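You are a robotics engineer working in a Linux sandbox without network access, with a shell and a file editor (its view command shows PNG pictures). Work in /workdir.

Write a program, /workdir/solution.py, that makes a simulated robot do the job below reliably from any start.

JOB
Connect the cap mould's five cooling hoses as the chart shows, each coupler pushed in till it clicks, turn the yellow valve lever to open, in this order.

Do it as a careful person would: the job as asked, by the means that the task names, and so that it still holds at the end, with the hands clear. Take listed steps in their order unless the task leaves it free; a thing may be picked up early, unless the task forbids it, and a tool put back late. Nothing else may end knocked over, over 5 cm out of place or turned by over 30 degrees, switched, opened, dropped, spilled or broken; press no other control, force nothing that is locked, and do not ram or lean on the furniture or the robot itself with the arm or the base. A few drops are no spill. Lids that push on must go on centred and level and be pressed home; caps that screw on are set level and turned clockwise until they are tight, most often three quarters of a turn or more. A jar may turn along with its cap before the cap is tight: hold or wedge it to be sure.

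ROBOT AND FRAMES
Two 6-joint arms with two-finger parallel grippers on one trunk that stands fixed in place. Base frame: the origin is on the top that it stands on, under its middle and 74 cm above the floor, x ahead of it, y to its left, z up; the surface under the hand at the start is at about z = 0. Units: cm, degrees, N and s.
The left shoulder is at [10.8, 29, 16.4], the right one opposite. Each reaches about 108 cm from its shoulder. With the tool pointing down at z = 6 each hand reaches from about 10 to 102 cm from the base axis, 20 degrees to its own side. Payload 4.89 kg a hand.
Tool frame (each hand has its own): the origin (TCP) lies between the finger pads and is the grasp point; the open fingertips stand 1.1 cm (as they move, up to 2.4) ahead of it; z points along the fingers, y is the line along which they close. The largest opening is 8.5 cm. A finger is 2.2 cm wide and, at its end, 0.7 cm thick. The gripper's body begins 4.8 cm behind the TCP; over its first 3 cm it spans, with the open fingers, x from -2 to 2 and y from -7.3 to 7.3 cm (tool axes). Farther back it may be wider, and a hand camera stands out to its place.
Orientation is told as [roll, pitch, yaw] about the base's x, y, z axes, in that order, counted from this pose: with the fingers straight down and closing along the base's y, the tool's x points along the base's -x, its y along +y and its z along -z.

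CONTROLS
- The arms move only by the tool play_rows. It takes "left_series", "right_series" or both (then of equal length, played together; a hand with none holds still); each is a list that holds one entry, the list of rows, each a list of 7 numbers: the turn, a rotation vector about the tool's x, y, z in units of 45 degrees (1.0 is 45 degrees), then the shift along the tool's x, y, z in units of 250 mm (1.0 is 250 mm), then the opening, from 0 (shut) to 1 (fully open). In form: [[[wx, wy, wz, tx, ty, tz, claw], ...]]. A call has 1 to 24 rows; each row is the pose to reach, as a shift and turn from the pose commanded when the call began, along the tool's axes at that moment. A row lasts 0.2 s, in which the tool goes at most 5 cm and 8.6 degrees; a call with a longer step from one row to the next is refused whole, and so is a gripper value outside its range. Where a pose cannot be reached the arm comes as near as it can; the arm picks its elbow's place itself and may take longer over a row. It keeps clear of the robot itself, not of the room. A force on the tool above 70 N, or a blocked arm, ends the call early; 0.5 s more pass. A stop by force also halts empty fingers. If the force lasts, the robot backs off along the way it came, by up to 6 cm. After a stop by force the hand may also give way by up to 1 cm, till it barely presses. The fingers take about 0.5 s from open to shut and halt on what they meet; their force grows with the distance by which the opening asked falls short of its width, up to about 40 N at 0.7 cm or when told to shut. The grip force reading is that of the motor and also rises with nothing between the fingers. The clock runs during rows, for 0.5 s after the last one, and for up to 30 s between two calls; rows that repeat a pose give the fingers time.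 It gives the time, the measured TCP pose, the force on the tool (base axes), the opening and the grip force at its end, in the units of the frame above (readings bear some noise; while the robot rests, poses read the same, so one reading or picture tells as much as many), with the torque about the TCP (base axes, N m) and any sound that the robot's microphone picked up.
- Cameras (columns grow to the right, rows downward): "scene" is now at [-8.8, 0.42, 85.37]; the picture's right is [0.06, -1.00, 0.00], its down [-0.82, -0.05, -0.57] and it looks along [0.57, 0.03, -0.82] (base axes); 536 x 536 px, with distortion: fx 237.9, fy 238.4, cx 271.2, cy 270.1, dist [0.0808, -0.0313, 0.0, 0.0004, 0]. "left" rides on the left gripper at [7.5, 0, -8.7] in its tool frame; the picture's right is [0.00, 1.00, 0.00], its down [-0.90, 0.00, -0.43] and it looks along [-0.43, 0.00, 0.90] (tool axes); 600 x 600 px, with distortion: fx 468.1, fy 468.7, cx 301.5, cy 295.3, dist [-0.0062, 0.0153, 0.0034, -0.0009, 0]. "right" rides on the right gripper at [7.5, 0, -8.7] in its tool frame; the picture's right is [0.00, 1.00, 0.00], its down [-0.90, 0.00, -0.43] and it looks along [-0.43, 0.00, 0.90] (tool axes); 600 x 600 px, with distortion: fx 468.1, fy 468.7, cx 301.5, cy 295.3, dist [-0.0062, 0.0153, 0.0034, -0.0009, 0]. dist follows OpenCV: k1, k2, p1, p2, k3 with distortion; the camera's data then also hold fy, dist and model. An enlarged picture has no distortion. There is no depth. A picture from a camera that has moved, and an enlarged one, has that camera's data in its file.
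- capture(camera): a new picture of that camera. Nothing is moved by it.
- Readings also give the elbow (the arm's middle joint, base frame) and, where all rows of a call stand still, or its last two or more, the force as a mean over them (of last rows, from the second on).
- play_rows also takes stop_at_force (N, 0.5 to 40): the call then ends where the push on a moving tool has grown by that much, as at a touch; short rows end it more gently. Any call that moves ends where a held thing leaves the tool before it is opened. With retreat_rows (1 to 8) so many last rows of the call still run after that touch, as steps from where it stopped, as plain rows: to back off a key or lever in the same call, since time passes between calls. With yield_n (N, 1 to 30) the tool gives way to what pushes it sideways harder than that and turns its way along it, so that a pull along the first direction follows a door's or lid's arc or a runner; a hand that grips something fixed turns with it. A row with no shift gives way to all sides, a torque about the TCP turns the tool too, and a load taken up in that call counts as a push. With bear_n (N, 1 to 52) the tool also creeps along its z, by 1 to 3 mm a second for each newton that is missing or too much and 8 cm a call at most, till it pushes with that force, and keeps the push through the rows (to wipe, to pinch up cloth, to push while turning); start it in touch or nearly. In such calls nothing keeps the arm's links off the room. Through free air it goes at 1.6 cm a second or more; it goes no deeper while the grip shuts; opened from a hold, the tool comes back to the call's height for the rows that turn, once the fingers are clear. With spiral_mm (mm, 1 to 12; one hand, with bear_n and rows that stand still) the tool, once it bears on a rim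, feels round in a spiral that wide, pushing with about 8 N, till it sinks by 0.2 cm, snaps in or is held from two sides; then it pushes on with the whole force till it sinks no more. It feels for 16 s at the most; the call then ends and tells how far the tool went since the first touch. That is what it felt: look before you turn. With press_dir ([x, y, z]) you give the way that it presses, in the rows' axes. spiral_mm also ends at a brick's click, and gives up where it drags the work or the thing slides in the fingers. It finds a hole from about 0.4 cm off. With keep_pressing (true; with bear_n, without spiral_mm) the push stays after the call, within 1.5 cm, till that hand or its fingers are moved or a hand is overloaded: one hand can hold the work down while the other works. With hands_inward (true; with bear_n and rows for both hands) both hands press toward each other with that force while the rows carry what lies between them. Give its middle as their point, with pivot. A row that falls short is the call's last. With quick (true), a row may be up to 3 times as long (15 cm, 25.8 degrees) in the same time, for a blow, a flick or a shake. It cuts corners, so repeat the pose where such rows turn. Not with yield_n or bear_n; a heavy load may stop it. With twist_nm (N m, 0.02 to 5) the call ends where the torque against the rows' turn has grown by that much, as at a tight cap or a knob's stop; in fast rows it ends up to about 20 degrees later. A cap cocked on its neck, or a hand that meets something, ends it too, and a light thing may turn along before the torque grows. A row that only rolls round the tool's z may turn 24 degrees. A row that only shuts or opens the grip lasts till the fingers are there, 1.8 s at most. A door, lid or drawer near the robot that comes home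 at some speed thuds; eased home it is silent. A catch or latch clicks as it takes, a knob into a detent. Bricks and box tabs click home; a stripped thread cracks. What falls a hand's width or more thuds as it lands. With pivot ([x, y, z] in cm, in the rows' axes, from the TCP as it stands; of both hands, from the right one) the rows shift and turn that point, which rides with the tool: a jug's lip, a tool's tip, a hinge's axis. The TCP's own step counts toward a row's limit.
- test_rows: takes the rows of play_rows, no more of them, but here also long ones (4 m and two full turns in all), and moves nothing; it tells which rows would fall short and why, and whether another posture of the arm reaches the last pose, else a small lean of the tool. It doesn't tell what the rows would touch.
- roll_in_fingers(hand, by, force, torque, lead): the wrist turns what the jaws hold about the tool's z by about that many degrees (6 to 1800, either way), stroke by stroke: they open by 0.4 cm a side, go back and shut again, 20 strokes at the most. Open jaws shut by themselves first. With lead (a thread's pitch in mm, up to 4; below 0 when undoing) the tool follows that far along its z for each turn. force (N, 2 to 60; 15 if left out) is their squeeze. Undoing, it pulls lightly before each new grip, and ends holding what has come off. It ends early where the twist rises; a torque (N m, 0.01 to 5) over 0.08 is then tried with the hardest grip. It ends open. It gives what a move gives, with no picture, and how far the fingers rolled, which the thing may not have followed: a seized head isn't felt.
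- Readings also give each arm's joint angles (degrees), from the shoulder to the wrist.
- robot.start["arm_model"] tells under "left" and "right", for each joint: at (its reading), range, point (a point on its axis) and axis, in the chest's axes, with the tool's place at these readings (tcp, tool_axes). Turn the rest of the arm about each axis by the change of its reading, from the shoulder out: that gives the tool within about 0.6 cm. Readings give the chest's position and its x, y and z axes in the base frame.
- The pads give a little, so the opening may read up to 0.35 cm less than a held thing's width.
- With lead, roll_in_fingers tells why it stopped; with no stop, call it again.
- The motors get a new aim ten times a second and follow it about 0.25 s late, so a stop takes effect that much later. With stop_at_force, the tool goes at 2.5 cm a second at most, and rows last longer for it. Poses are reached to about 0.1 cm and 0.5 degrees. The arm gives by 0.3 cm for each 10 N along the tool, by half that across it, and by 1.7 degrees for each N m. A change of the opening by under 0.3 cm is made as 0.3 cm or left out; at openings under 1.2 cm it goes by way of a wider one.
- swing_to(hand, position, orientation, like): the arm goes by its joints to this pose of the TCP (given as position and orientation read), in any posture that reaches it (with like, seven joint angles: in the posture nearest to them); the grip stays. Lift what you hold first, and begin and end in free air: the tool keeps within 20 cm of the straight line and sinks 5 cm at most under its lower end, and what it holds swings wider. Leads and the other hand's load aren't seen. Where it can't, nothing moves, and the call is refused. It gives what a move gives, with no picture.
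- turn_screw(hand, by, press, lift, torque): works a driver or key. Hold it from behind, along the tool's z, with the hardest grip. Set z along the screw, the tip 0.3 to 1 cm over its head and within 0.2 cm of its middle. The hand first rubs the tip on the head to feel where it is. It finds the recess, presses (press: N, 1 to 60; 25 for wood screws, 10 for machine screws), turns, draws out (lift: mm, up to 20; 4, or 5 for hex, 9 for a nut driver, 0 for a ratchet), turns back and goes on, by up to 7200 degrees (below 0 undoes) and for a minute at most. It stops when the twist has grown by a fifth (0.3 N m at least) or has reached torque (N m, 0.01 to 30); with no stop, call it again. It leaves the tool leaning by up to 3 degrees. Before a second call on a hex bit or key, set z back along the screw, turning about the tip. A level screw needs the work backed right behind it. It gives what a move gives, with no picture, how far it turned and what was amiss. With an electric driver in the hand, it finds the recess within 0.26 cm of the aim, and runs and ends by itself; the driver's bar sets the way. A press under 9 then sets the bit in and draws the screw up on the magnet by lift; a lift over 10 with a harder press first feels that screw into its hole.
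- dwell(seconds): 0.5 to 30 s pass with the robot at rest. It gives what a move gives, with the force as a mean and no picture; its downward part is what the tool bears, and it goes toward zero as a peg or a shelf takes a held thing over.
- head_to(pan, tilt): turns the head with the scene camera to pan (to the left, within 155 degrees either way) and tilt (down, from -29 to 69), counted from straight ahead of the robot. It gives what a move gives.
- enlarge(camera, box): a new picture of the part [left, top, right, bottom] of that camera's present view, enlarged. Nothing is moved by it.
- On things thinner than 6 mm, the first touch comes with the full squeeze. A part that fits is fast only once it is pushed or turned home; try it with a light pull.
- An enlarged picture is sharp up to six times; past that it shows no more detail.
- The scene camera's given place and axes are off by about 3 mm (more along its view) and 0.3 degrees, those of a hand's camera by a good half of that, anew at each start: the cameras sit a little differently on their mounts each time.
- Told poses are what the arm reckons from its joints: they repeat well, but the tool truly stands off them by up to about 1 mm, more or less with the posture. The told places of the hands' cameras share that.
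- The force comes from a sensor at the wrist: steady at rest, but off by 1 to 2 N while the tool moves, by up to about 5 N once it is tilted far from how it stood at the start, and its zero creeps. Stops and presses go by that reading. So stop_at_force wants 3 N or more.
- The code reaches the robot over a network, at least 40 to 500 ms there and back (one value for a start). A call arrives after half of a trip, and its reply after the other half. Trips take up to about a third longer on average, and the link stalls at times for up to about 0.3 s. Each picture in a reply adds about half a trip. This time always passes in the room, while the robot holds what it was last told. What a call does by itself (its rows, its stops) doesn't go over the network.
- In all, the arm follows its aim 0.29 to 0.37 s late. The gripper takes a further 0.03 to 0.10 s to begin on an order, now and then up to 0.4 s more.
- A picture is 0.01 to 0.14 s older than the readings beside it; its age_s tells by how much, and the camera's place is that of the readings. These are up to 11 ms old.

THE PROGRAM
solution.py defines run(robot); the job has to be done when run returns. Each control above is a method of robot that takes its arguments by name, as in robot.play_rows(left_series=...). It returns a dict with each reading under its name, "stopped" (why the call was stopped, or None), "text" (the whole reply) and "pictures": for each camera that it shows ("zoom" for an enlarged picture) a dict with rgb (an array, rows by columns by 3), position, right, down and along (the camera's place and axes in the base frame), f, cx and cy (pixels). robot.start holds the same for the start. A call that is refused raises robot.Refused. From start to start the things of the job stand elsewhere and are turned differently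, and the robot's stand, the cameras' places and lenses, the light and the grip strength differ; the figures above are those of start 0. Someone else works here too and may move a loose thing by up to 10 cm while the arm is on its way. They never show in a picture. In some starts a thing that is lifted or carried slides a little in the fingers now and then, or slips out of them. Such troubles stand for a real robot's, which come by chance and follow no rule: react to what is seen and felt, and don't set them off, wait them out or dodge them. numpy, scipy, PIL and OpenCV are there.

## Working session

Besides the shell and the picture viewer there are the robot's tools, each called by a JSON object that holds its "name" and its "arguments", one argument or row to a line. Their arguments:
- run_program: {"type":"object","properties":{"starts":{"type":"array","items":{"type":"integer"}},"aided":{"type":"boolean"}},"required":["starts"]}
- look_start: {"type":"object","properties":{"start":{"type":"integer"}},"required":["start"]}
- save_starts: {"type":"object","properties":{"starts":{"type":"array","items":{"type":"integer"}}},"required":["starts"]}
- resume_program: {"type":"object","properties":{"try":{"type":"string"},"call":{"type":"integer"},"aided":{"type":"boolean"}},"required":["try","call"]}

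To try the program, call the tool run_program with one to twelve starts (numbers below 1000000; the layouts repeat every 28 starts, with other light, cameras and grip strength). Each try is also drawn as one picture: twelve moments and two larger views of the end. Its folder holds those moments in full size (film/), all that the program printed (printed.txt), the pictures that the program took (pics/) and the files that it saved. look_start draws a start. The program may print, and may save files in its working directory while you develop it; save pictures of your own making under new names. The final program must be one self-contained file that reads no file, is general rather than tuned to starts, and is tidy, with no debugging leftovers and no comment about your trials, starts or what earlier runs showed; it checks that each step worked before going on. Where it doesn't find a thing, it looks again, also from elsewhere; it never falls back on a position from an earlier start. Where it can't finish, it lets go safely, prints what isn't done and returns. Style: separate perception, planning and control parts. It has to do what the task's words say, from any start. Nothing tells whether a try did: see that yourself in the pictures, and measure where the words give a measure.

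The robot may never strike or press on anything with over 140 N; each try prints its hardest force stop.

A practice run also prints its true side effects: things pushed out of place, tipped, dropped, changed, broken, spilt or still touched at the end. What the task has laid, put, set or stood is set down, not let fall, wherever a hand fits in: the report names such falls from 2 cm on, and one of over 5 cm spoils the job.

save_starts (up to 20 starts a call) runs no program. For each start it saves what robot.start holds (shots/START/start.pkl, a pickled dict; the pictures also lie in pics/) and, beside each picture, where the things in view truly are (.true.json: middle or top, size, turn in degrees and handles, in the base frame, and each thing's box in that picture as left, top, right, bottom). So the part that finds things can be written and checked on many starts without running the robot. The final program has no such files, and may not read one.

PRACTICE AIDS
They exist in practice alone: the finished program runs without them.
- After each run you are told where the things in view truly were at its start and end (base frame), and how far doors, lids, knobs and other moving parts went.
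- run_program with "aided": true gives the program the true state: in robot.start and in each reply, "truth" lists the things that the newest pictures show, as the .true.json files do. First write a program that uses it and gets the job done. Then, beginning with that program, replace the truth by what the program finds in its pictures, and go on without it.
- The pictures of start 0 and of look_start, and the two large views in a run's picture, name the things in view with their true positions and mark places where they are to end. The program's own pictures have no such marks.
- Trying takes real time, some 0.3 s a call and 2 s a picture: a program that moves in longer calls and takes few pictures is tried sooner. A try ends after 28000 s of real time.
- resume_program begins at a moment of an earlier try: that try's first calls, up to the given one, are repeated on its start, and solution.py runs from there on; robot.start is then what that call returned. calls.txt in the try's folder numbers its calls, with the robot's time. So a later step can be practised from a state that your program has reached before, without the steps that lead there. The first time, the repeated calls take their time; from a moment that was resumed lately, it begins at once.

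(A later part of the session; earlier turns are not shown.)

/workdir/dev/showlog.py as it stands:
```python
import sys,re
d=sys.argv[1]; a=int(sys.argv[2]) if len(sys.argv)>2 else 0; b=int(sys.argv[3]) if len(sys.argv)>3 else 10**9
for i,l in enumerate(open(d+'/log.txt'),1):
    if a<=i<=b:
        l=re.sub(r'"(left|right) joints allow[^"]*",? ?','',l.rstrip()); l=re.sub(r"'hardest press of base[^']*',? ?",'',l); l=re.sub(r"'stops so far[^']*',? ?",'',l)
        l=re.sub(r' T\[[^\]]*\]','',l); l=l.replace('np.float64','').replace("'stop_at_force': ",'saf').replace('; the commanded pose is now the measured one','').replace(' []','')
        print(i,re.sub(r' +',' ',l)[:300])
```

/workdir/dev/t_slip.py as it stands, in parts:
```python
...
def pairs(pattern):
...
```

{"name": "run_program", "arguments": {
  "starts": [6,14,30,32,36,37,39,46,48,52,53,54]
}}

```text
start 6: the program ran to its end; ended at 670 s after 287 calls; force stops 0; side effects: none; picture: runs/014_start6/film.png
truly, at the start (base frame, cm): blue hose middle [29.2, 22.1, 0.5]; blue hose coupler middle [31.2, 39.4, 0.9], turned 174.0 degrees; blue hose coupler middle [27.3, 4.8, 0.9], turned -6.0 degrees; blue hose middle [19.6, 26.1, 0.5]; blue hose coupler middle [20.3, 8.7, 0.9], turned 2.0 degrees; red hose middle [32.6, -17.4, 0.5]; red hose coupler middle [33.3, 0.0, 0.9], turned -3.0 degrees; red hose coupler middle [31.7, -34.8, 0.9], turned 177.0 degrees; red hose middle [11.2, -14.0, 0.5]; red hose coupler middle [12.2, 3.4, 0.9], turned -3.0 degrees; red hose coupler middle [10.1, -31.4, 0.9], turned 177.0 degrees; black hose middle [13.8, 5.0, 0.5]; black hose coupler middle [11.6, 22.2, 0.9], turned 7.0 degrees; black hose coupler middle [15.8, -12.3, 0.9], turned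 -173.0 degrees; yellow valve lever middle [39.0, 29.6, 12.6], turned to 0.0 degrees (shut 0.0, open 90.0)
truly, at the end (base frame, cm): blue hose middle [25.9, 19.1, 3.0]; blue hose coupler middle [35.0, 24.3, 4.0], turned 85.0 degrees; blue hose coupler middle [35.0, 13.9, 4.0], turned 95.0 degrees; blue hose middle [26.8, 19.0, 3.7]; blue hose coupler middle [35.0, 28.7, 4.0], turned 88.0 degrees; blue hose coupler middle [35.0, 9.5, 4.0], turned 90.0 degrees; red hose middle [25.9, -18.1, 3.1]; red hose coupler middle [35.0, -13.0, 4.0], turned 88.0 degrees; red hose coupler middle [35.0, -23.3, 4.0], turned 92.0 degrees; red hose middle [26.8, -18.1, 3.8]; red hose coupler middle [35.0, -8.5, 4.0], turned -90.0 degrees; red hose coupler middle [35.0, -27.7, 4.0], turned -91.0 degrees; black hose middle [26.8, -0.4, 3.3]; black hose coupler middle [35.0, 5.1, 4.0], turned -61.0 degrees; black hose coupler middle [34.9, -4.1, 4.0], turned -89.0 degrees; yellow valve lever middle [35.9, 26.5, 12.6], turned to 90.0 degrees (shut 0.0, open 90.0)
truly, parts that move: yellow valve lever turns from 0 (shut) to 90 (open) degrees: 0 at the start, 0 to 90 on the way, 90 at the end
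Chart: blue A-2, blue B-1, black 3-4, red 5-D, red 6-C
rake red
lay red
connect red C 6
lay blue
connect blue B 1
lay black
connect black 3 4
  setback: the right hand fell short
finish black 4
lay blue
lay blue
connect blue A 2
lay red
  setback: the left hand doesn't find its coupler where it lay
lay red
  setback: the left hand doesn't find its coupler where it lay
rake red
lay red
connect red D 5
The valve is open.

start 14: the program ran to its end; ended at 664 s after 260 calls; force stops 0; side effects: none; picture: runs/014_start14/film.png
truly, at the start (base frame, cm): blue hose middle [34.2, 37.0, 0.5]; blue hose coupler middle [35.9, 54.4, 0.9], turned 175.0 degrees; blue hose coupler middle [32.7, 19.7, 0.9], turned -5.0 degrees; blue hose middle [22.8, 24.3, 0.5]; blue hose coupler middle [25.7, 7.2, 0.9], turned 9.0 degrees; red hose middle [29.2, -20.7, 0.5]; red hose coupler middle [31.6, -3.5, 0.9], turned -8.0 degrees; red hose coupler middle [26.7, -37.9, 0.9], turned 172.0 degrees; red hose middle [16.4, -11.3, 0.5]; red hose coupler middle [11.4, 5.4, 0.9], turned 16.0 degrees; red hose coupler middle [21.2, -28.0, 0.9], turned -164.0 degrees; black hose middle [11.2, 11.4, 0.5]; black hose coupler middle [5.5, 27.9, 0.9], turned 19.0 degrees; black hose coupler middle [16.8, -5.1, 0.9], turned -161.0 degrees; yellow valve lever middle [39.0, 34.6, 12.6], turned to 0.0 degrees (shut 0.0, open 90.0)
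truly, at the end (base frame, cm): blue hose middle [26.9, 24.1, 3.7]; blue hose coupler middle [35.0, 33.7, 4.0], turned 90.0 degrees; blue hose coupler middle [35.0, 14.5, 4.0], turned 90.0 degrees; blue hose middle [25.9, 24.3, 3.0]; blue hose coupler middle [34.9, 29.3, 4.0], turned 87.0 degrees; blue hose coupler middle [35.0, 19.0, 4.0], turned 91.0 degrees; red hose middle [15.2, -16.3, 0.7]; red hose coupler middle [16.0, 1.0, 1.0], turned -4.0 degrees; red hose middle [21.1, -14.2, 1.8]; red hose coupler middle [15.7, -28.7, 0.9], turned 176.0 degrees; red hose coupler middle [35.0, -8.0, 4.0], turned -91.0 degrees; black hose middle [25.8, 5.8, 3.0]; black hose coupler middle [34.9, 10.0, 3.9], turned -75.0 degrees; black hose coupler middle [35.0, 0.9, 4.0], turned -96.0 degrees; yellow valve lever middle [39.0, 34.6, 12.6], turned to 0.0 degrees (shut 0.0, open 90.0)
truly, parts that move: yellow valve lever turns from 0 (shut) to 90 (open) degrees: 0 at the start, 0 to 0 on the way, 0 at the end
Chart: blue A-2, blue B-1, black 3-4, red 5-D, red 6-C
lay blue
connect blue B 1
lay blue
connect blue A 2
lay black
connect black 3 4
rake red
rake red
lay red
  setback: the left hand didn't get its coupler
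  setback while setting down: the left hand fell short
lay red
  setback: the left hand didn't get its coupler
rake red
lay red
rake red
connect red C 6
rake red
rake red
Giving up: no way is left to take up the remaining hoses
Not done: no coupler is seated in 5, D
Not done: the valve isn't open.

start 30: the program ran to its end; ended at 470 s after 231 calls; force stops 0; side effects: none; picture: runs/014_start30/film.png
truly, at the start (base frame, cm): blue hose middle [36.5, 22.2, 0.5]; blue hose coupler middle [39.5, 39.4, 0.9], turned 171.0 degrees; blue hose coupler middle [33.7, 5.1, 0.9], turned -9.0 degrees; blue hose middle [16.7, -4.4, 1.7]; blue hose coupler middle [14.6, -21.6, 0.9], turned -8.0 degrees; blue hose coupler middle [18.2, 12.9, 1.0], turned -169.0 degrees; red hose middle [33.8, -28.5, 0.5]; red hose coupler middle [31.5, -11.2, 0.9], turned 7.0 degrees; red hose coupler middle [36.0, -45.7, 0.9], turned -173.0 degrees; red hose middle [23.1, -16.3, 0.5]; red hose coupler middle [17.1, 0.1, 0.9], turned 20.0 degrees; red hose coupler middle [28.9, -32.7, 0.9], turned -161.0 degrees; black hose middle [21.0, 13.0, 0.6]; black hose coupler middle [12.1, -2.0, 0.9], turned -30.0 degrees; black hose coupler middle [30.2, 27.8, 0.9], turned 148.0 degrees; yellow valve lever middle [44.0, 24.6, 12.6], turned to 0.0 degrees (shut 0.0, open 90.0)
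truly, at the end (base frame, cm): blue hose middle [30.8, 14.4, 3.6]; blue hose coupler middle [40.0, 19.3, 4.0], turned 87.0 degrees; blue hose coupler middle [40.0, 9.0, 4.0], turned -92.0 degrees; blue hose middle [31.8, 14.0, 3.7]; blue hose coupler middle [40.0, 4.5, 4.0], turned 92.0 degrees; blue hose coupler middle [40.0, 23.7, 4.0], turned 89.0 degrees; red hose middle [30.8, -23.1, 3.0]; red hose coupler middle [40.0, -18.0, 4.0], turned -90.0 degrees; red hose coupler middle [40.0, -28.3, 4.0], turned -90.0 degrees; red hose middle [31.8, -23.1, 3.7]; red hose coupler middle [40.0, -32.7, 4.0], turned -89.0 degrees; red hose coupler middle [40.0, -13.5, 4.0], turned -90.0 degrees; black hose middle [30.8, -4.6, 3.3]; black hose coupler middle [40.0, -9.0, 4.0], turned -87.0 degrees; black hose coupler middle [40.0, 0.0, 4.0], turned -92.0 degrees; yellow valve lever middle [40.9, 21.5, 12.6], turned to 90.0 degrees (shut 0.0, open 90.0)
truly, parts that move: yellow valve lever turns from 0 (shut) to 90 (open) degrees: 0 at the start, 0 to 90 on the way, 90 at the end
Chart: blue A-2, blue B-1, black 3-4, red 5-D, red 6-C
connect red C 6
lay blue
connect blue B 1
  setback: the right hand fell short
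  setback while setting down: the right hand fell short
lay blue
connect blue A 2
lay black
connect black 3 4
lay red
connect red D 5
finish blue 1
The valve is open.

start 32: the program ran to its end; ended at 473 s after 222 calls; force stops 0; side effects: none; picture: runs/014_start32/film.png
truly, at the start (base frame, cm): blue hose middle [37.7, 22.7, 0.5]; blue hose coupler middle [42.2, 39.5, 0.9], turned 165.0 degrees; blue hose coupler middle [33.3, 5.8, 0.9], turned -15.0 degrees; blue hose middle [22.9, 15.3, 0.5]; blue hose coupler middle [20.0, 32.5, 0.9], turned -170.0 degrees; blue hose coupler middle [26.0, -1.8, 0.9], turned 10.0 degrees; red hose middle [27.0, -23.1, 0.7]; red hose coupler middle [31.3, -6.3, 0.9], turned -15.0 degrees; red hose coupler middle [21.5, -39.6, 0.9], turned 162.0 degrees; red hose middle [38.3, -34.5, 0.5]; red hose coupler middle [36.0, -17.3, 0.9], turned 9.0 degrees; red hose coupler middle [39.3, -51.9, 0.9], turned -179.0 degrees; black hose middle [22.1, -7.4, 0.5]; black hose coupler middle [21.9, 10.0, 0.9], turned 1.0 degrees; black hose coupler middle [22.2, -24.8, 0.9], turned -180.0 degrees; yellow valve lever middle [44.0, 24.6, 12.6], turned to 0.0 degrees (shut 0.0, open 90.0)
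truly, at the end (base frame, cm): blue hose middle [31.9, 14.1, 3.7]; blue hose coupler middle [40.0, 23.7, 4.0], turned 88.0 degrees; blue hose coupler middle [40.0, 4.5, 4.0], turned 91.0 degrees; blue hose middle [30.9, 14.2, 3.0]; blue hose coupler middle [39.9, 19.3, 4.0], turned 84.0 degrees; blue hose coupler middle [40.0, 9.0, 4.0], turned 94.0 degrees; red hose middle [30.8, -23.2, 3.0]; red hose coupler middle [40.0, -18.0, 4.0], turned -90.0 degrees; red hose coupler middle [39.9, -28.3, 4.0], turned -90.0 degrees; red hose middle [31.8, -23.2, 3.7]; red hose coupler middle [40.0, -13.5, 4.0], turned -89.0 degrees; red hose coupler middle [40.0, -32.7, 4.0], turned -90.0 degrees; black hose middle [30.7, -4.5, 3.2]; black hose coupler middle [40.0, 0.0, 4.0], turned -86.0 degrees; black hose coupler middle [40.0, -9.0, 4.0], turned -92.0 degrees; yellow valve lever middle [40.9, 21.5, 12.6], turned to 89.1 degrees (shut 0.0, open 90.0)
truly, parts that move: yellow valve lever turns from 0 (shut) to 90 (open) degrees: 0 at the start, 0 to 89.1 on the way, 89.1 at the end
Chart: blue A-2, blue B-1, black 3-4, red 5-D, red 6-C
lay red
connect red C 6
lay blue
connect blue B 1
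lay red
connect red D 5
lay blue
connect blue A 2
lay black
connect black 3 4
The valve is open.

start 36: the program ran to its end; ended at 488 s after 245 calls; force stops 0; side effects: none; picture: runs/014_start36/film.png
truly, at the start (base frame, cm): blue hose middle [39.6, 9.6, 1.0]; blue hose coupler middle [36.1, 26.6, 0.9], turned 10.0 degrees; blue hose coupler middle [42.3, -7.6, 0.9], turned -170.0 degrees; blue hose middle [42.4, 14.3, 0.5]; blue hose coupler middle [48.0, 30.7, 0.9], turned 166.0 degrees; blue hose coupler middle [34.9, -1.4, 0.9], turned -29.0 degrees; red hose middle [38.1, -34.2, 0.5]; red hose coupler middle [38.5, -16.8, 0.9], turned -2.0 degrees; red hose coupler middle [37.5, -51.6, 0.9], turned 178.0 degrees; red hose middle [21.9, -20.1, 1.6]; red hose coupler middle [28.3, -4.1, 1.0], turned 156.0 degrees; red hose coupler middle [18.1, -37.0, 0.9], turned -10.0 degrees; black hose middle [17.6, 0.9, 0.6]; black hose coupler middle [11.9, 17.3, 0.9], turned -161.0 degrees; black hose coupler middle [24.4, -15.1, 0.9], turned 23.0 degrees; yellow valve lever middle [49.0, 19.6, 12.6], turned to 0.0 degrees (shut 0.0, open 90.0)
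truly, at the end (base frame, cm): blue hose middle [44.7, 8.7, 0.6]; blue hose coupler middle [46.1, 26.0, 0.9], turned -7.0 degrees; blue hose coupler middle [43.5, -8.7, 0.9], turned 177.0 degrees; blue hose middle [35.8, 9.2, 3.3]; blue hose coupler middle [45.0, 14.3, 4.0], turned 89.0 degrees; blue hose coupler middle [45.0, 4.0, 4.0], turned -90.0 degrees; red hose middle [35.8, -28.2, 3.0]; red hose coupler middle [45.0, -23.0, 4.0], turned -89.0 degrees; red hose coupler middle [45.0, -33.3, 4.0], turned -95.0 degrees; red hose middle [36.8, -28.1, 3.7]; red hose coupler middle [45.0, -18.5, 4.0], turned -89.0 degrees; red hose coupler middle [45.0, -37.7, 4.0], turned -93.0 degrees; black hose middle [35.8, -9.6, 3.3]; black hose coupler middle [45.0, -5.0, 4.0], turned -89.0 degrees; black hose coupler middle [45.0, -14.0, 4.0], turned -92.0 degrees; yellow valve lever middle [49.0, 19.6, 12.6], turned to 0.0 degrees (shut 0.0, open 90.0)
truly, parts that move: yellow valve lever turns from 0 (shut) to 90 (open) degrees: 0 at the start, 0 to 0 on the way, 0 at the end
Chart: blue A-2, blue B-1, black 3-4, red 5-D, red 6-C
connect red C 6
lay red
  setback: the right hand doesn't find its coupler where it lay
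lay red
  setback: the right hand doesn't find its coupler where it lay
lay blue
connect blue B 1
  setback: the right hand fell short
  setback while setting down: the right hand fell short
finish blue 1
  setback: the left hand doesn't find its coupler where it lay
finish blue 1
  setback: the left hand doesn't find its coupler where it lay
rake red
finish blue 1
lay black
rake red
lay red
connect red D 5
connect black 3 4
Giving up: no way is left to take up the remaining hoses
Not done: no coupler is seated in A, 2
Not done: the valve isn't open.

start 37: the program ran to its end; ended at 435 s after 210 calls; force stops 0; side effects: none; picture: runs/014_start37/film.png
truly, at the start (base frame, cm): blue hose middle [37.9, 25.3, 0.6]; blue hose coupler middle [41.9, 42.2, 0.9], turned 167.0 degrees; blue hose coupler middle [34.7, 8.2, 0.9], turned -11.0 degrees; blue hose middle [23.4, 19.8, 0.5]; blue hose coupler middle [19.6, 36.8, 0.9], turned -167.0 degrees; blue hose coupler middle [27.4, 2.9, 0.9], turned 13.0 degrees; red hose middle [34.6, -22.5, 0.5]; red hose coupler middle [34.5, -5.1, 0.9], turned -1.0 degrees; red hose coupler middle [34.5, -39.9, 0.9], turned 180.0 degrees; red hose middle [39.3, -30.5, 0.5]; red hose coupler middle [35.8, -13.5, 0.9], turned 5.0 degrees; red hose coupler middle [45.8, -46.5, 0.9], turned -151.0 degrees; black hose middle [21.4, 2.2, 0.5]; black hose coupler middle [19.1, 19.4, 0.9], turned 7.0 degrees; black hose coupler middle [23.6, -15.1, 0.9], turned -173.0 degrees; yellow valve lever middle [44.0, 29.6, 12.6], turned to 0.0 degrees (shut 0.0, open 90.0)
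truly, at the end (base frame, cm): blue hose middle [31.8, 19.2, 3.6]; blue hose coupler middle [40.0, 9.5, 4.0], turned 80.0 degrees; blue hose coupler middle [40.0, 28.7, 4.0], turned 92.0 degrees; blue hose middle [30.9, 19.2, 2.9]; blue hose coupler middle [39.9, 24.3, 4.0], turned 85.0 degrees; blue hose coupler middle [40.0, 14.0, 3.9], turned 103.0 degrees; red hose middle [31.8, -18.1, 3.7]; red hose coupler middle [40.0, -8.5, 4.0], turned -89.0 degrees; red hose coupler middle [40.0, -27.7, 4.0], turned -91.0 degrees; red hose middle [30.8, -18.2, 3.0]; red hose coupler middle [40.0, -13.0, 4.0], turned -89.0 degrees; red hose coupler middle [39.9, -23.3, 4.0], turned -91.0 degrees; black hose middle [30.7, 0.5, 3.3]; black hose coupler middle [40.0, 5.0, 4.0], turned -86.0 degrees; black hose coupler middle [40.0, -4.0, 4.0], turned -90.0 degrees; yellow valve lever middle [40.9, 26.5, 12.6], turned to 90.0 degrees (shut 0.0, open 90.0)
truly, parts that move: yellow valve lever turns from 0 (shut) to 90 (open) degrees: 0 at the start, 0 to 90 on the way, 90 at the end
Chart: blue A-2, blue B-1, black 3-4, red 5-D, red 6-C
lay blue
connect blue B 1
lay red
connect red C 6
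lay blue
connect blue A 2
lay red
connect red D 5
connect black 3 4
The valve is open.

start 39: the program ran to its end; ended at 485 s after 229 calls; force stops 0; side effects: none; picture: runs/014_start39/film.png
truly, at the start (base frame, cm): blue hose middle [38.6, 11.4, 0.5]; blue hose coupler middle [39.8, 28.7, 0.9], turned 176.0 degrees; blue hose coupler middle [37.7, -6.0, 0.9], turned -3.0 degrees; blue hose middle [24.6, 23.4, 0.9]; blue hose coupler middle [33.5, 38.3, 0.9], turned 152.0 degrees; blue hose coupler middle [14.6, 9.2, 1.5], turned -50.0 degrees; red hose middle [34.3, -30.9, 0.5]; red hose coupler middle [34.4, -13.5, 0.9], turned -1.0 degrees; red hose coupler middle [33.9, -48.3, 0.9], turned 179.0 degrees; red hose middle [27.5, -18.7, 0.5]; red hose coupler middle [24.1, -1.6, 0.9], turned 11.0 degrees; red hose coupler middle [30.8, -35.8, 0.9], turned -169.0 degrees; black hose middle [16.7, -2.2, 0.5]; black hose coupler middle [16.6, 15.2, 0.9], turned 1.0 degrees; black hose coupler middle [16.6, -19.6, 0.9], turned 180.0 degrees; yellow valve lever middle [44.0, 19.6, 12.6], turned to 0.0 degrees (shut 0.0, open 90.0)
truly, at the end (base frame, cm): blue hose middle [30.9, 9.1, 3.0]; blue hose coupler middle [40.0, 14.3, 4.0], turned 88.0 degrees; blue hose coupler middle [40.0, 4.0, 4.0], turned 91.0 degrees; blue hose middle [31.8, 9.1, 3.7]; blue hose coupler middle [40.0, 18.7, 4.0], turned 89.0 degrees; blue hose coupler middle [40.0, -0.5, 4.0], turned 90.0 degrees; red hose middle [31.8, -28.1, 3.7]; red hose coupler middle [40.0, -18.5, 4.0], turned -90.0 degrees; red hose coupler middle [40.0, -37.7, 4.0], turned -91.0 degrees; red hose middle [30.8, -28.2, 3.0]; red hose coupler middle [40.0, -23.0,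 4.0], turned -89.0 degrees; red hose coupler middle [40.0, -33.3, 4.0], turned -92.0 degrees; black hose middle [30.8, -9.6, 3.3]; black hose coupler middle [40.0, -5.0, 4.0], turned -85.0 degrees; black hose coupler middle [40.0, -14.0, 4.0], turned -93.0 degrees; yellow valve lever middle [40.9, 16.5, 12.6], turned to 90.0 degrees (shut 0.0, open 90.0)
truly, parts that move: yellow valve lever turns from 0 (shut) to 90 (open) degrees: 0 at the start, 0 to 90 on the way, 90 at the end
Chart: blue A-2, blue B-1, black 3-4, red 5-D, red 6-C
connect red C 6
lay blue
connect blue B 1
lay red
connect red D 5
  setback: the left hand fell short
  setback while setting down: the left hand fell short
lay blue
connect blue A 2
lay black
finish red 5
connect black 3 4
The valve is open.

start 46: the program ran to its end; ended at 476 s after 238 calls; force stops 0; side effects: none; picture: runs/014_start46/film.png
truly, at the start (base frame, cm): blue hose middle [42.8, 10.3, 0.5]; blue hose coupler middle [43.0, 27.7, 0.9], turned 180.0 degrees; blue hose coupler middle [42.8, -7.1, 0.9], turned 0.0 degrees; blue hose middle [30.2, 8.1, 0.6]; blue hose coupler middle [26.8, 25.1, 0.9], turned 10.0 degrees; blue hose coupler middle [34.0, -8.9, 0.9], turned -167.0 degrees; red hose middle [40.5, -35.5, 0.5]; red hose coupler middle [42.8, -18.3, 0.9], turned -8.0 degrees; red hose coupler middle [38.0, -52.8, 0.9], turned 172.0 degrees; red hose middle [25.2, -20.2, 0.5]; red hose coupler middle [22.0, -3.1, 0.9], turned -164.0 degrees; red hose coupler middle [26.9, -37.5, 0.9], turned 1.0 degrees; black hose middle [11.2, -13.8, 0.7]; black hose coupler middle [27.9, -18.8, 1.1], turned -108.0 degrees; black hose coupler middle [-5.1, -7.8, 0.9], turned 69.0 degrees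; yellow valve lever middle [49.0, 19.6, 12.6], turned to 0.0 degrees (shut 0.0, open 90.0)
truly, at the end (base frame, cm): blue hose middle [36.8, 9.1, 3.7]; blue hose coupler middle [45.0, 18.7, 4.0], turned -89.0 degrees; blue hose coupler middle [45.0, -0.5, 4.0], turned -91.0 degrees; blue hose middle [35.9, 9.1, 3.0]; blue hose coupler middle [44.9, 14.3, 4.0], turned -84.0 degrees; blue hose coupler middle [45.0, 3.9, 4.0], turned -90.0 degrees; red hose middle [35.8, -28.1, 3.0]; red hose coupler middle [45.0, -23.0, 4.0], turned -89.0 degrees; red hose coupler middle [45.0, -33.3, 4.0], turned -93.0 degrees; red hose middle [36.8, -28.1, 3.7]; red hose coupler middle [45.0, -18.5, 4.0], turned -89.0 degrees; red hose coupler middle [45.0, -37.7, 4.0], turned -104.0 degrees; black hose middle [35.8, -9.5, 3.2]; black hose coupler middle [45.0, -14.0, 4.0], turned -70.0 degrees; black hose coupler middle [45.0, -5.0, 4.0], turned -103.0 degrees; yellow valve lever middle [45.9, 16.5, 12.6], turned to 90.0 degrees (shut 0.0, open 90.0)
truly, parts that move: yellow valve lever turns from 0 (shut) to 90 (open) degrees: 0 at the start, 0 to 90 on the way, 90 at the end
Chart: blue A-2, blue B-1, black 3-4, red 5-D, red 6-C
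connect blue B 1
lay blue
connect blue A 2
lay red
connect red C 6
lay red
connect red D 5
  setback: the left hand fell short
  setback while setting down: the left hand fell short
lay black
connect black 3 4
rake red
finish red 5
The valve is open.

start 48: the program ran to its end; ended at 456 s after 209 calls; force stops 0; side effects: none; picture: runs/014_start48/film.png
truly, at the start (base frame, cm): blue hose middle [37.2, 19.1, 0.6]; blue hose coupler middle [43.9, 35.1, 0.9], turned -27.0 degrees; blue hose coupler middle [31.9, 2.6, 0.9], turned 165.0 degrees; blue hose middle [26.3, 20.2, 0.5]; blue hose coupler middle [27.1, 37.6, 0.9], turned 178.0 degrees; blue hose coupler middle [25.7, 2.8, 0.9], turned -2.0 degrees; red hose middle [32.1, -25.8, 0.5]; red hose coupler middle [34.6, -8.7, 0.9], turned -14.0 degrees; red hose coupler middle [32.2, -43.1, 0.9], turned -174.0 degrees; red hose middle [34.6, -25.5, 0.9]; red hose coupler middle [26.3, -10.3, 1.0], turned 24.0 degrees; red hose coupler middle [41.1, -41.7, 0.9], turned -160.0 degrees; black hose middle [16.1, 1.6, 0.5]; black hose coupler middle [13.8, 18.8, 0.9], turned 7.0 degrees; black hose coupler middle [18.2, -15.7, 0.9], turned -173.0 degrees; yellow valve lever middle [44.0, 24.6, 12.6], turned to 0.0 degrees (shut 0.0, open 90.0)
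truly, at the end (base frame, cm): blue hose middle [30.9, 14.2, 3.0]; blue hose coupler middle [40.0, 19.3, 4.0], turned -87.0 degrees; blue hose coupler middle [40.0, 9.0, 4.0], turned -91.0 degrees; blue hose middle [31.8, 14.1, 3.7]; blue hose coupler middle [40.0, 23.7, 4.0], turned -85.0 degrees; blue hose coupler middle [40.0, 4.5, 4.0], turned 99.0 degrees; red hose middle [31.8, -23.1, 3.7]; red hose coupler middle [40.0, -13.5, 4.0], turned -90.0 degrees; red hose coupler middle [40.0, -32.7, 4.0], turned -91.0 degrees; red hose middle [30.8, -23.2, 3.0]; red hose coupler middle [40.0, -18.0, 4.0], turned -90.0 degrees; red hose coupler middle [40.0, -28.3, 4.0], turned -89.0 degrees; black hose middle [30.8, -4.6, 3.3]; black hose coupler middle [40.0, 0.0, 4.0], turned -88.0 degrees; black hose coupler middle [40.0, -9.0, 4.0], turned -93.0 degrees; yellow valve lever middle [40.9, 21.5, 12.6], turned to 90.0 degrees (shut 0.0, open 90.0)
truly, parts that move: yellow valve lever turns from 0 (shut) to 90 (open) degrees: 0 at the start, 0 to 90 on the way, 90 at the end
Chart: blue A-2, blue B-1, black 3-4, red 5-D, red 6-C
lay blue
connect blue B 1
lay blue
connect blue A 2
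lay red
connect red C 6
lay red
connect red D 5
connect black 3 4
The valve is open.

start 52: the program ran to its end; ended at 458 s after 211 calls; force stops 0; side effects: none; picture: runs/014_start52/film.png
truly, at the start (base frame, cm): blue hose middle [42.6, 16.7, 0.5]; blue hose coupler middle [46.8, 33.6, 0.9], turned 167.0 degrees; blue hose coupler middle [38.7, -0.3, 0.9], turned -13.0 degrees; blue hose middle [34.5, 14.3, 0.5]; blue hose coupler middle [36.6, 31.6, 0.9], turned 174.0 degrees; blue hose coupler middle [32.7, -3.0, 0.9], turned -6.0 degrees; red hose middle [39.6, -25.1, 0.6]; red hose coupler middle [39.7, -7.7, 0.9], turned -4.0 degrees; red hose coupler middle [41.1, -42.4, 0.9], turned -171.0 degrees; red hose middle [35.9, -32.0, 1.1]; red hose coupler middle [42.0, -15.8, 0.9], turned 161.0 degrees; red hose coupler middle [29.6, -48.3, 0.9], turned -24.0 degrees; black hose middle [25.9, -11.0, 0.5]; black hose coupler middle [23.0, 6.2, 0.9], turned 9.0 degrees; black hose coupler middle [28.7, -28.2, 0.9], turned -171.0 degrees; yellow valve lever middle [49.0, 19.6, 12.6], turned to 0.0 degrees (shut 0.0, open 90.0)
truly, at the end (base frame, cm): blue hose middle [36.8, 9.1, 3.7]; blue hose coupler middle [45.0, -0.5, 4.0], turned 89.0 degrees; blue hose coupler middle [45.0, 18.7, 4.0], turned 91.0 degrees; blue hose middle [35.9, 9.2, 3.0]; blue hose coupler middle [44.9, 14.3, 4.0], turned 84.0 degrees; blue hose coupler middle [45.0, 4.0, 4.0], turned 91.0 degrees; red hose middle [36.8, -28.1, 3.6]; red hose coupler middle [45.0, -37.7, 4.0], turned -89.0 degrees; red hose coupler middle [45.0, -18.5, 4.0], turned -90.0 degrees; red hose middle [35.8, -28.2, 3.0]; red hose coupler middle [45.0, -23.0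, 4.0], turned 84.0 degrees; red hose coupler middle [45.0, -33.3, 4.0], turned 128.0 degrees; black hose middle [35.7, -9.6, 3.3]; black hose coupler middle [45.0, -5.0, 4.0], turned -89.0 degrees; black hose coupler middle [45.0, -14.0, 4.0], turned -90.0 degrees; yellow valve lever middle [45.9, 16.5, 12.6], turned to 90.0 degrees (shut 0.0, open 90.0)
truly, parts that move: yellow valve lever turns from 0 (shut) to 90 (open) degrees: 0 at the start, 0 to 90 on the way, 90 at the end
Chart: blue A-2, blue B-1, black 3-4, red 5-D, red 6-C
connect blue B 1
lay blue
connect blue A 2
lay red
connect red C 6
lay black
connect black 3 4
lay red
connect red D 5
The valve is open.

start 53: the program ran to its end; ended at 385 s after 196 calls; force stops 0; side effects: none; picture: runs/014_start53/film.png
truly, at the start (base frame, cm): blue hose middle [40.3, 24.1, 0.5]; blue hose coupler middle [39.2, 41.5, 0.9], turned -176.0 degrees; blue hose coupler middle [41.6, 6.7, 0.9], turned 4.0 degrees; blue hose middle [34.3, 17.3, 0.5]; blue hose coupler middle [35.8, 34.6, 0.9], turned 175.0 degrees; blue hose coupler middle [33.0, -0.1, 0.9], turned -5.0 degrees; red hose middle [42.2, -23.9, 0.5]; red hose coupler middle [37.5, -7.1, 0.9], turned 15.0 degrees; red hose coupler middle [46.8, -40.6, 0.9], turned -164.0 degrees; red hose middle [37.8, -30.1, 0.8]; red hose coupler middle [41.5, -13.1, 1.0], turned -40.0 degrees; red hose coupler middle [34.0, -47.0, 0.9], turned 168.0 degrees; black hose middle [28.5, 6.4, 0.5]; black hose coupler middle [28.7, 23.8, 0.9], turned -1.0 degrees; black hose coupler middle [28.1, -11.0, 0.9], turned 179.0 degrees; yellow valve lever middle [49.0, 24.6, 12.6], turned to 0.0 degrees (shut 0.0, open 90.0)
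truly, at the end (base frame, cm): blue hose middle [36.8, 14.1, 3.7]; blue hose coupler middle [45.0, 23.7, 4.0], turned 90.0 degrees; blue hose coupler middle [45.0, 4.5, 4.0], turned 90.0 degrees; blue hose middle [35.9, 14.2, 3.0]; blue hose coupler middle [44.9, 19.3, 4.0], turned 85.0 degrees; blue hose coupler middle [45.0, 9.0, 4.0], turned 93.0 degrees; red hose middle [35.8, -23.2, 3.0]; red hose coupler middle [45.0, -18.0, 4.0], turned -89.0 degrees; red hose coupler middle [44.9, -28.3, 4.0], turned -91.0 degrees; red hose middle [36.8, -23.1, 3.7]; red hose coupler middle [45.0, -13.5, 4.0], turned 90.0 degrees; red hose coupler middle [45.0, -32.7, 4.0], turned 90.0 degrees; black hose middle [35.7, -4.6, 3.3]; black hose coupler middle [45.0, 0.0, 4.0], turned -89.0 degrees; black hose coupler middle [45.0, -9.0, 4.0], turned -93.0 degrees; yellow valve lever middle [45.9, 21.5, 12.6], turned to 90.0 degrees (shut 0.0, open 90.0)
truly, parts that move: yellow valve lever turns from 0 (shut) to 90 (open) degrees: 0 at the start, 0 to 90 on the way, 90 at the end
Chart: blue A-2, blue B-1, black 3-4, red 5-D, red 6-C
connect blue B 1
lay blue
connect blue A 2
lay red
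connect red C 6
lay red
connect red D 5
connect black 3 4
The valve is open.

start 54: the program ran to its end; ended at 480 s after 216 calls; force stops 0; side effects: none; picture: runs/014_start54/film.png
truly, at the start (base frame, cm): blue hose middle [44.0, 18.5, 0.5]; blue hose coupler middle [48.7, 35.2, 0.9], turned 165.0 degrees; blue hose coupler middle [39.5, 1.7, 0.9], turned -15.0 degrees; blue hose middle [32.6, 20.3, 0.5]; blue hose coupler middle [35.6, 37.5, 0.9], turned 170.0 degrees; blue hose coupler middle [29.8, 3.1, 0.9], turned -10.0 degrees; red hose middle [40.8, -23.1, 0.5]; red hose coupler middle [40.2, -5.7, 0.9], turned 1.0 degrees; red hose coupler middle [41.1, -40.5, 0.9], turned -179.0 degrees; red hose middle [35.2, -35.0, 0.5]; red hose coupler middle [30.5, -18.3, 0.9], turned 15.0 degrees; red hose coupler middle [39.6, -51.9, 0.9], turned -165.0 degrees; black hose middle [19.3, 1.6, 0.5]; black hose coupler middle [13.6, 18.1, 0.9], turned 19.0 degrees; black hose coupler middle [24.9, -14.9, 0.9], turned -161.0 degrees; yellow valve lever middle [49.0, 19.6, 12.6], turned to 0.0 degrees (shut 0.0, open 90.0)
truly, at the end (base frame, cm): blue hose middle [36.8, 9.2, 3.7]; blue hose coupler middle [45.0, -0.5, 4.0], turned 81.0 degrees; blue hose coupler middle [45.0, 18.7, 4.0], turned 91.0 degrees; blue hose middle [35.9, 9.3, 3.0]; blue hose coupler middle [44.9, 14.3, 4.0], turned 85.0 degrees; blue hose coupler middle [45.0, 4.0, 4.0], turned 91.0 degrees; red hose middle [35.8, -28.1, 3.1]; red hose coupler middle [45.0, -23.0, 4.0], turned -82.0 degrees; red hose coupler middle [45.0, -33.3, 4.0], turned -93.0 degrees; red hose middle [36.8, -28.1, 3.8]; red hose coupler middle [45.0, -18.5, 4.0], turned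 91.0 degrees; red hose coupler middle [45.0, -37.7, 4.0], turned 88.0 degrees; black hose middle [35.8, -9.6, 3.1]; black hose coupler middle [45.0, -5.0, 4.0], turned -83.0 degrees; black hose coupler middle [45.0, -14.0, 4.0], turned -108.0 degrees; yellow valve lever middle [45.9, 16.5, 12.6], turned to 89.4 degrees (shut 0.0, open 90.0)
truly, parts that move: yellow valve lever turns from 0 (shut) to 90 (open) degrees: 0 at the start, 0 to 89.4 on the way, 89.4 at the end
Chart: blue A-2, blue B-1, black 3-4, red 5-D, red 6-C
rake red
connect blue B 1
lay blue
connect blue A 2
  setback: the left hand fell short
  setback while setting down: the left hand fell short
connect blue A 2
lay red
connect red C 6
connect red D 5
connect black 3 4
The valve is open.
```

```bash
cd /workdir && for s in 6 30 36 39 46 54; do echo "== $s"; n=$(grep -n "fell short\|falls short\|short" runs/014_start$s/log.txt | head -1 | cut -d: -f1); [ -n "$n" ] && python3 dev/showlog.py runs/014_start$s $((n-3)) $((n+3)); done
```

```text
== 6
== 30
== 36
== 39
== 46
== 54
```

```bash
cd /workdir && grep -n "PLAN\|SURVEY" runs/014_start54/log.txt | cut -c1-60 | head -12; python3 dev/showlog.py runs/014_start54 84 104; grep -n "PLAN" runs/014_start30/log.txt | cut -c1-40 | head -4
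```

```text
8:SURVEY Fixture(x=np.float64(46.04497399138645), y=np.float
15:PLAN rake red [] {'right': array([31.34, -9.26,  2.8 ,  2
21:SURVEY Fixture(x=np.float64(46.04497399138645), y=np.floa
28:PLAN connect blue [(Grip(side='left', tilt=10.0, backward
57:SURVEY Fixture(x=np.float64(46.04497399138645), y=np.floa
64:PLAN lay blue [(Grip(side='left', tilt=-12.0, backward=Fa
76:SURVEY Fixture(x=np.float64(46.04497399138645), y=np.floa
83:PLAN connect blue [(Grip(side='left', tilt=10.0, backward
108:SURVEY Fixture(x=np.float64(46.04497399138645), y=np.flo
115:PLAN connect blue [(Grip(side='left', tilt=10.0, backwar
144:SURVEY Fixture(x=np.float64(46.04497399138645), y=np.flo
151:PLAN lay red [(Grip(side='right', tilt=10.0, backward=Fa
84 t144.3 n24 l [34.77 28.55 39.16 32.4 4.3 0. ] F[ 0.2 -0.5 0.8] op3.00 r [ 13.91 -9.23 9.5 -103.1 9.8 0. ] F[-0.8 0.1 0.3] op2.96
85 t147.7 n12 l [20.52 19.41 9.66 78.38 9.9 -0.1 ] F[ 0.3 -0.2 0.3] op3.00 r [ 13.91 -9.24 9.5 -103.1 9.8 0. ] F[-0.6 -0.2 0.3] op2.96
86 hover [0.08 0.09 0. ] -1.1 blue 0.63
87 hover [-0.26 -0.3 0. ] -1.4 blue 0.84
88 t150.0 n2 l [20.85 20.07 7.09 77.03 10. 0.2 ] F[ 0.2 -0.5 -0.1] op3.00 r [ 13.36 -10.08 7.08 -104.66 10.3 0.2 ] F[-0.3 -0.1 0.4] op2.96
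89 t153.2 n11 {saf9.0} l [20.89 20.85 2.57 77.03 10. 0.2 ] F[ 0.4 -0.2 0. ] op3.00 r [ 13.21 -10.86 2.67 -104.7 9.8 0. ] F[-0.8 -0.2 0. ] op2.96
90 t154.5 n1 l [20.9 20.84 2.59 77.02 10. 0.1 ] F[0.4 0.1 1.2] op1.76 r [ 13.21 -10.86 2.68 -104.7 9.8 0. ] F[-0.8 -0.4 0.1] op1.76
91 offset -0.33
92 edges [-1.06 0.82]
93 offset 0.16
94 edges [-1.14 0.9 ]
95 t160.7 n21 l [40.02 18.77 10.27 0.38 10.2 -0.1 ] F[-0.3 -0.2 0.1] op1.76 r [40.19 -0.47 10.16 0.32 10.1 0.1 ] F[-0.5 -0.6 -0.8] op1.80
96 t162.4 n4 l [39.97 18.76 5.73 0.36 10.1 -0.2 ] F[ 0.1 -0.8 -0.1] op1.76
97 find_socket A [ 0.1 -0.4 0. ]
98 edges [-1.02 0.66]
99 t164.4 n3 l [41.75 18.75 5.69 0.38 10.1 -0.1 ] F[ 0.2 -0.7 0.6] op1.76
100 t168.4 n23 {saf14} l [43.34 18.72 5.76 0.38 9.7 -0.1 ] F[ 1. -0.5 0.4] op1.76 ["stopped in row 16 (left hand): the force on the tool changed by as much as was asked; the commanded pose now lies on the row's line, as far along as the tool got"]
101 t171.7 n12 {saf30} l [43.9 18.72 5.62 0.01 8.6 0.1 ] F[-29. 0.9 4.8] op1.76 ['heard: snap']
102 t174.9 n11 {saf25} l [41.08 18.7 5.75 0.1 9.9 0. ] F[-0.4 -0.6 0.2] op1.76 ['heard: pop']
103 t180.6 n24 l [20.87 20.84 5.59 77.12 10.2 0.1 ] F[ 0.3 0.2 -0.4] op1.76 r [ 13.22 -10.84 5.62 -104.63 9.9 -0.2 ] F[-1. -0.4 -0.5] op1.76
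104 t183.0 n7 {saf9.0} l [20.96 20.86 2.65 77.2 9.7 0. ] F[ 0.6 0.1 -0.1] op1.76 r [ 13.22 -10.9 2.67 -104.65 9.9 0.3 ] F[-0.2 -0.6 0.9] op1.76
15:PLAN connect red [(Grip(side='right',
51:PLAN lay blue [(Grip(side='left', til
69:PLAN connect blue [(Grip(side='left',
108:PLAN lay blue [(Grip(side='right', t
```

```bash
cd /workdir && python3 dev/showlog.py runs/014_start30 92 107 | cut -c1-200; for s in 6 36 39 46; do echo "== $s"; grep -n "pop" runs/014_start$s/log.txt | cut -c1-20;  done; for d in runs/014*; do python3 - $d <<'E'
import sys,re,numpy as np
L=[l for l in open(sys.argv[1]+'/log.txt')]
pend=[];out=[]
for i,l in enumerate(L):
    if l.startswith('PLAN'): pend=[]
    if l.startswith('edges'):
        e=None if 'None' in l else np.array(l[7:-2].split(),float)
        if L[i-1].startswith('offset'): pend.append(e)
        elif pend:
            a=pend.pop(0)
            if a is None or e is None or np.abs(e-a).max()>0.2: out.append((i+1,a,e))
print(sys.argv[1],out,'spirals',sum('spiral_mm' in l for l in L))
E
done
```

```text
92 edges [-1.1 0.98]
93 t142.1 n3 r [36.97 8.94 5.74 0.48 9.9 -0.1 ] F[-0.5 -0.1 -1. ] op1.77
94 t145.8 n23 {saf14} r [38.48 8.97 5.76 0.67 9.8 -0.2 ] F[-1.1 0.9 -0.4] op1.77 ["stopped in row 15 (right hand): the force on the tool changed by as much as was asked; the commanded pose now lies on
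95 t149.2 n13 {saf30} r [39.13 9. 5.73 0.39 8.5 -0.1 ] F[-30.3 -1.7 1.7] op1.77 ['heard: snap']
96 t152.2 n11 {saf25} r [36.18 8.93 5.77 0.32 10.1 0.1 ] F[-0.1 0.1 -1.1] op1.77 ['heard: pop']
97 t156.4 n17 r [ 23.65 -2.39 10.3 -69.73 10. -0.2 ] F[ 0.4 0.7 -0.8] op1.77
98 t160.6 n17 {saf9.0} r [ 23.69 -2.44 2.66 -69.75 10.2 0.3 ] F[-0.2 1.2 2.1] op1.77
99 t161.8 n1 r [ 23.69 -2.45 2.65 -69.76 10.1 0.2 ] F[-0.3 1.1 0.3] op2.97
100 t166.3 n18 r [ 45.06 -35.01 49.9 -0.3 -0.2 -0.1 ] F[-0.8 0. -0.4] op2.97
101 SURVEY Fixture(x=(41.01495046332177), y=(-4.634544311086038), yaw=(0.24308679001842864))
102  blue ['(14.6,-21.9,-97)', '(18.2,12.7,86)'] below
103  blue ['B', '(20.3,-3.8,-98)'] below
104  red ['(17.1,-0.2,112)', '(29.0,-32.8,-71)'] below ['blue', 'red']
105  red ['C', '6'] below ['red']
106  black ['(12.2,-2.1,-118)', '(30.1,27.7,58)'] below ['blue']
107 can_follow True
== 6
183:t330.8 n11 {'sto
== 36
120:t183.9 n11 {'sto
== 39
150:t245.6 n10 {'sto
== 46
205:t305.1 n11 {'sto
runs/014_start14 [] spirals 0
runs/014_start30 [(141, array([-1.06,  1.02]), array([-1.02,  0.82]))] spirals 0
runs/014_start32 [(102, array([-1.1 ,  1.06]), array([-1.1 ,  0.86]))] spirals 2
runs/014_start36 [] spirals 0
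runs/014_start37 [(56, array([-0.94,  1.22]), array([-1.18,  1.38])), (102, array([-0.98,  1.26]), array([-1.02,  1.54])), (247, array([-1.3 ,  0.74]), array([-1.26,  0.98]))] spirals 5
runs/014_start39 [] spirals 0
runs/014_start46 [(30, array([-1.02,  1.06]), array([-1.14,  0.82])), (84, array([-1.1 ,  0.98]), array([-1.22,  0.74]))] spirals 1
runs/014_start48 [(102, array([-1.06,  1.02]), array([-1.1 ,  0.82]))] spirals 3
runs/014_start52 [] spirals 0
runs/014_start53 [(84, array([-1.06,  1.06]), array([-1.02,  0.82]))] spirals 0
runs/014_start54 [] spirals 0
runs/014_start6 [(117, array([-0.9 ,  1.14]), array([-0.94,  0.86]))] spirals 0
```

```bash
cd /workdir && for s in 37 48 32 46; do echo "== $s"; python3 dev/showlog.py runs/014_start$s | grep -v "SURVEY\|below\|can_follow\|hover" | grep -B5 "spiral_mm" | grep "edges\|find_sock\|spiral\|saf14" | sed -e "s/'press_dir': \[[^]]*\]//" -e 's/\["stopped in row.*//' | cut -c1-220; python3 dev/showlog.py runs/014_start$s | grep -A1 offset | grep -v '^--' | cut -d' ' -f3- | tr '\n' ' '; echo; done
```

```text
== 37
55 find_socket 1 [ 0.45 -0.05 0. ]
56 edges [-1.18 1.38]
58 t87.0 n23 {saf14} r [37.55 13.94 5.7 -0.03 9.6 -0.2 ] F[-0.9 0.4 -1.2] op1.75 
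59 t93.9 n3 {'bear_n': 30, 'spiral_mm': 6, } r [39.28 13.98 5.65 0.1 1.3 -0.2 ] F[ 8.7 -0.1 -1.6] op1.75 ['the right tool went since the first touch: [1.75, -0.04, -0.07]', 'heard: snap', 'stopped in row 3 (right hand): 
101 find_socket C [ 0.55 -0.01 0. ]
102 edges [-1.02 1.54]
104 t158.0 n23 {saf14} r [ 38.31 -23.23 5.64 -0.18 9.1 0.1 ] F[-0.9 0.4 -3.6] op1.75 
105 t164.5 n3 {'bear_n': 30, 'spiral_mm': 6, } r [ 38.64 -23.3 5.71 1.2 9. 0. ] F[ 6.7 1.2 -3.4] op1.75 ['the right tool went since the first touch: [0.36, -0.08, 0.03]', 'heard: snap', 'stopped in row 3 (right hand): it
156 find_socket A [-0.33 -0.02 0. ]
157 edges [-1.3 0.86]
159 t246.1 n22 {saf14} l [37.41 28.68 5.71 -0.37 9.8 0.2 ] F[-1.4 -0.5 -1.7] op1.75 
160 t253.0 n3 {'bear_n': 30, 'spiral_mm': 6, } l [39.23 28.76 5.69 0.1 0.6 0. ] F[-0.4 -0.4 -1.2] op1.75 ['the left tool went since the first touch: [1.82, 0.08, 0.0]', 'heard: snap', 'stopped in row 3 (left hand): it sa
210 find_socket D [ 0.52 -0.04 0. ]
211 edges [-0.98 1.38]
213 t328.7 n23 {saf14} r [ 38.27 -27.74 5.74 -0.12 9.8 -0.1 ] F[-0.8 1.5 -1.1] op1.82 
214 t338.4 n3 {'bear_n': 30, 'spiral_mm': 6, } r [ 39.3 -27.73 5.72 -0.5 0.6 -0.3 ] F[-1.6 0.8 0.4] op1.75 ['the right tool went since the first touch: [1.03, 0.02, -0.04]', 'heard: snap', 'stopped in row 3 (right hand):
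254 find_socket 4 [ 0.46 -0.01 0. ]
255 edges [-1.02 1.22]
257 t402.2 n23 {saf14} r [38.36 -4. 5.78 -0.1 9.7 0. ] F[-0.5 0.2 -0.8] op1.75 
258 t411.6 n3 {'bear_n': 30, 'spiral_mm': 6, } r [39.42 -4.04 5.72 0.01 1.6 0.3 ] F[-0.7 0.8 -0.5] op1.75 ['the right tool went since the first touch: [1.06, -0.04, -0.07]', 'heard: snap', 'stopped in row 3 (right hand):
0.02 [-1.26 0.7 ] -0.00 [-0.94 1.22] -0.02 [-0.98 1.26] 0.06 [-1.34 0.74] 0.03 [-1.26 0.7 ] -0.01 [-0.94 1.22] -0.01 [-0.98 1.3 ] 0.02 [-1.22 0.86] 0.03 [-1.3 0.74] -0.04 [-0.98 1.26] 
== 48
55 find_socket 1 [0.49 0.02 0. ]
56 edges [-1.02 1.18]
58 t94.0 n23 {saf14} r [38.47 8.99 5.77 0.17 9.5 -0.2 ] F[-0.7 0.1 0.3] op1.77 
59 t103.5 n3 {'bear_n': 30, 'spiral_mm': 6, } r [39.48 8.98 5.72 -0. 2.4 -0.1 ] F[-3.3 -2.1 -0.6] op1.77 ['the right tool went since the first touch: [1.05, -0.03, -0.03]', 'heard: snap', 'stopped in row 3 (right hand): 
109 find_socket 2 [ 0.62 -0.01 0. ]
110 edges [-0.9 1.3]
112 t184.2 n23 {saf14} r [38.45 4.5 5.71 -0.1 9.9 0. ] F[-2. 1. -1.] op1.79 
113 t193.2 n3 {'bear_n': 30, 'spiral_mm': 6, } r [39.54 4.54 5.69 -0.25 3. -0.9 ] F[-2.3 -0.8 -0.1] op1.77 ['the right tool went since the first touch: [1.06, 0.02, -0.04]', 'heard: snap', 'stopped in row 3 (right hand):
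253 find_socket 4 [ 0.45 -0.02 0. ]
254 edges [-0.98 1.3 ]
256 t419.1 n23 {saf14} r [38.43 -8.98 5.73 0. 10. 0. ] F[-2. -1. 0.] op1.79 
257 t430.7 n3 {'bear_n': 30, 'spiral_mm': 6, } r [39.5 -8.96 5.64 0.02 2.6 -1.7 ] F[ 0. 0.8 -2.8] op1.77 ['the right tool went since the first touch: [1.09, 0.02, -0.09]', 'heard: snap', 'stopped in row 3 (right hand): i
0.05 [-1.1 0.98] 0.04 [-1.02 1.14] 0.07 [-1.06 1.02] 0.06 [-0.9 1.3] -0.01 [-1.1 1.18] 0.02 [-1.1 1.1] 0.06 [-1.06 1.22] 0.02 [-1.22 1.02] 0.03 [-1.18 0.98] 0.01 [-0.98 1.3 ] 
== 32
155 find_socket D [ 0.51 -0.06 0. ]
156 edges [-0.86 1.46]
158 t247.7 n23 {saf14} r [ 38.23 -32.74 5.72 0.03 9.6 0.2 ] F[ 0.9 0.5 -0.2] op1.76 
159 t258.6 n3 {'bear_n': 30, 'spiral_mm': 6, } r [ 39.29 -32.69 5.67 0.3 0.2 -0.9 ] F[-1.1 0.8 -0.5] op1.76 ['the right tool went since the first touch: [1.09, 0.02, -0.07]', 'heard: snap', 'stopped in row 3 (right hand)
271 find_socket 4 [ 0.36 -0.02 0. ]
272 edges [-1.02 1.18]
274 t438.6 n23 {saf14} r [38.2 -8.93 5.77 -0.02 9.9 -0.1 ] F[ 0.7 0.2 -1.1] op1.76 
275 t448.5 n3 {'bear_n': 30, 'spiral_mm': 6, } r [39.23 -8.92 5.75 0.28 0.7 -1.3 ] F[-0.8 -0.3 0.1] op1.76 ['the right tool went since the first touch: [1.07, 0.0, -0.03]', 'heard: snap', 'stopped in row 3 (right hand): 
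0.08 [-1.06 1.22] 0.10 [-1.18 1.06] 0.15 [-1.1 1.06] 0.04 [-0.82 1.34] 0.05 [-0.86 1.42] 0.15 [-1.1 1.14] 0.15 [-1.06 1.06] 0.07 [-1.02 1.14] 0.15 [-1.1 1.1] 0.00 [-0.98 1.26] 
== 46
294 find_socket 5 [ 0.37 -0.03 0. ]
295 edges [-1.1 1.1]
297 t442.3 n23 {saf14} r [ 43.42 -18.51 5.78 0.2 9.8 0. ] F[-0.5 -0.1 0. ] op1.75 
298 t452.9 n3 {'bear_n': 30, 'spiral_mm': 6, } r [ 44.46 -18.49 5.74 0.11 1.2 0.6 ] F[-0.6 -0.2 -1.2] op1.75 ['the right tool went since the first touch: [1.03, -0.01, -0.07]', 'heard: snap', 'stopped in row 3 (right han
0.11 [-1.02 1.06] -0.20 [-1.1 1.02] 0.14 [-1.1 0.98] -0.12 [-1.02 1.14] -0.18 [-1.1 1.1] 0.13 [-1.18 1.02] -0.13 [-1.14 1.02] 0.11 [-1.18 0.98] 0.09 [-1.1 1.06] -0.12 [-1.06 1.14] -0.10 [-1.06 1.14] 
```

```bash
cd /workdir/dev && python3 - <<'E'
from t_slip import *
ims=[]
for side,a,b in list(pairs('/workdir/runs/014_start37')):
    ims.append(np.vstack([cv2.imread(f)[290:540,240:365] for f in(a[0],b[0])])); print(side,b[0][-13:],np.round(b[1][1],1),end='; ')
cv2.imwrite('/workdir/out/t.png',np.hstack(ims))
E
```

```text
left /050_left.png 24.2; left /109_left.png -13.0; left /149_left.png 28.7; left /202_left.png -8.5; left /224_left.png 5.0; right 059_right.png 14.0; right 101_right.png -23.3; right 157_right.png 9.5; right 194_right.png -27.7; right 231_right.png -4.0; 
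```

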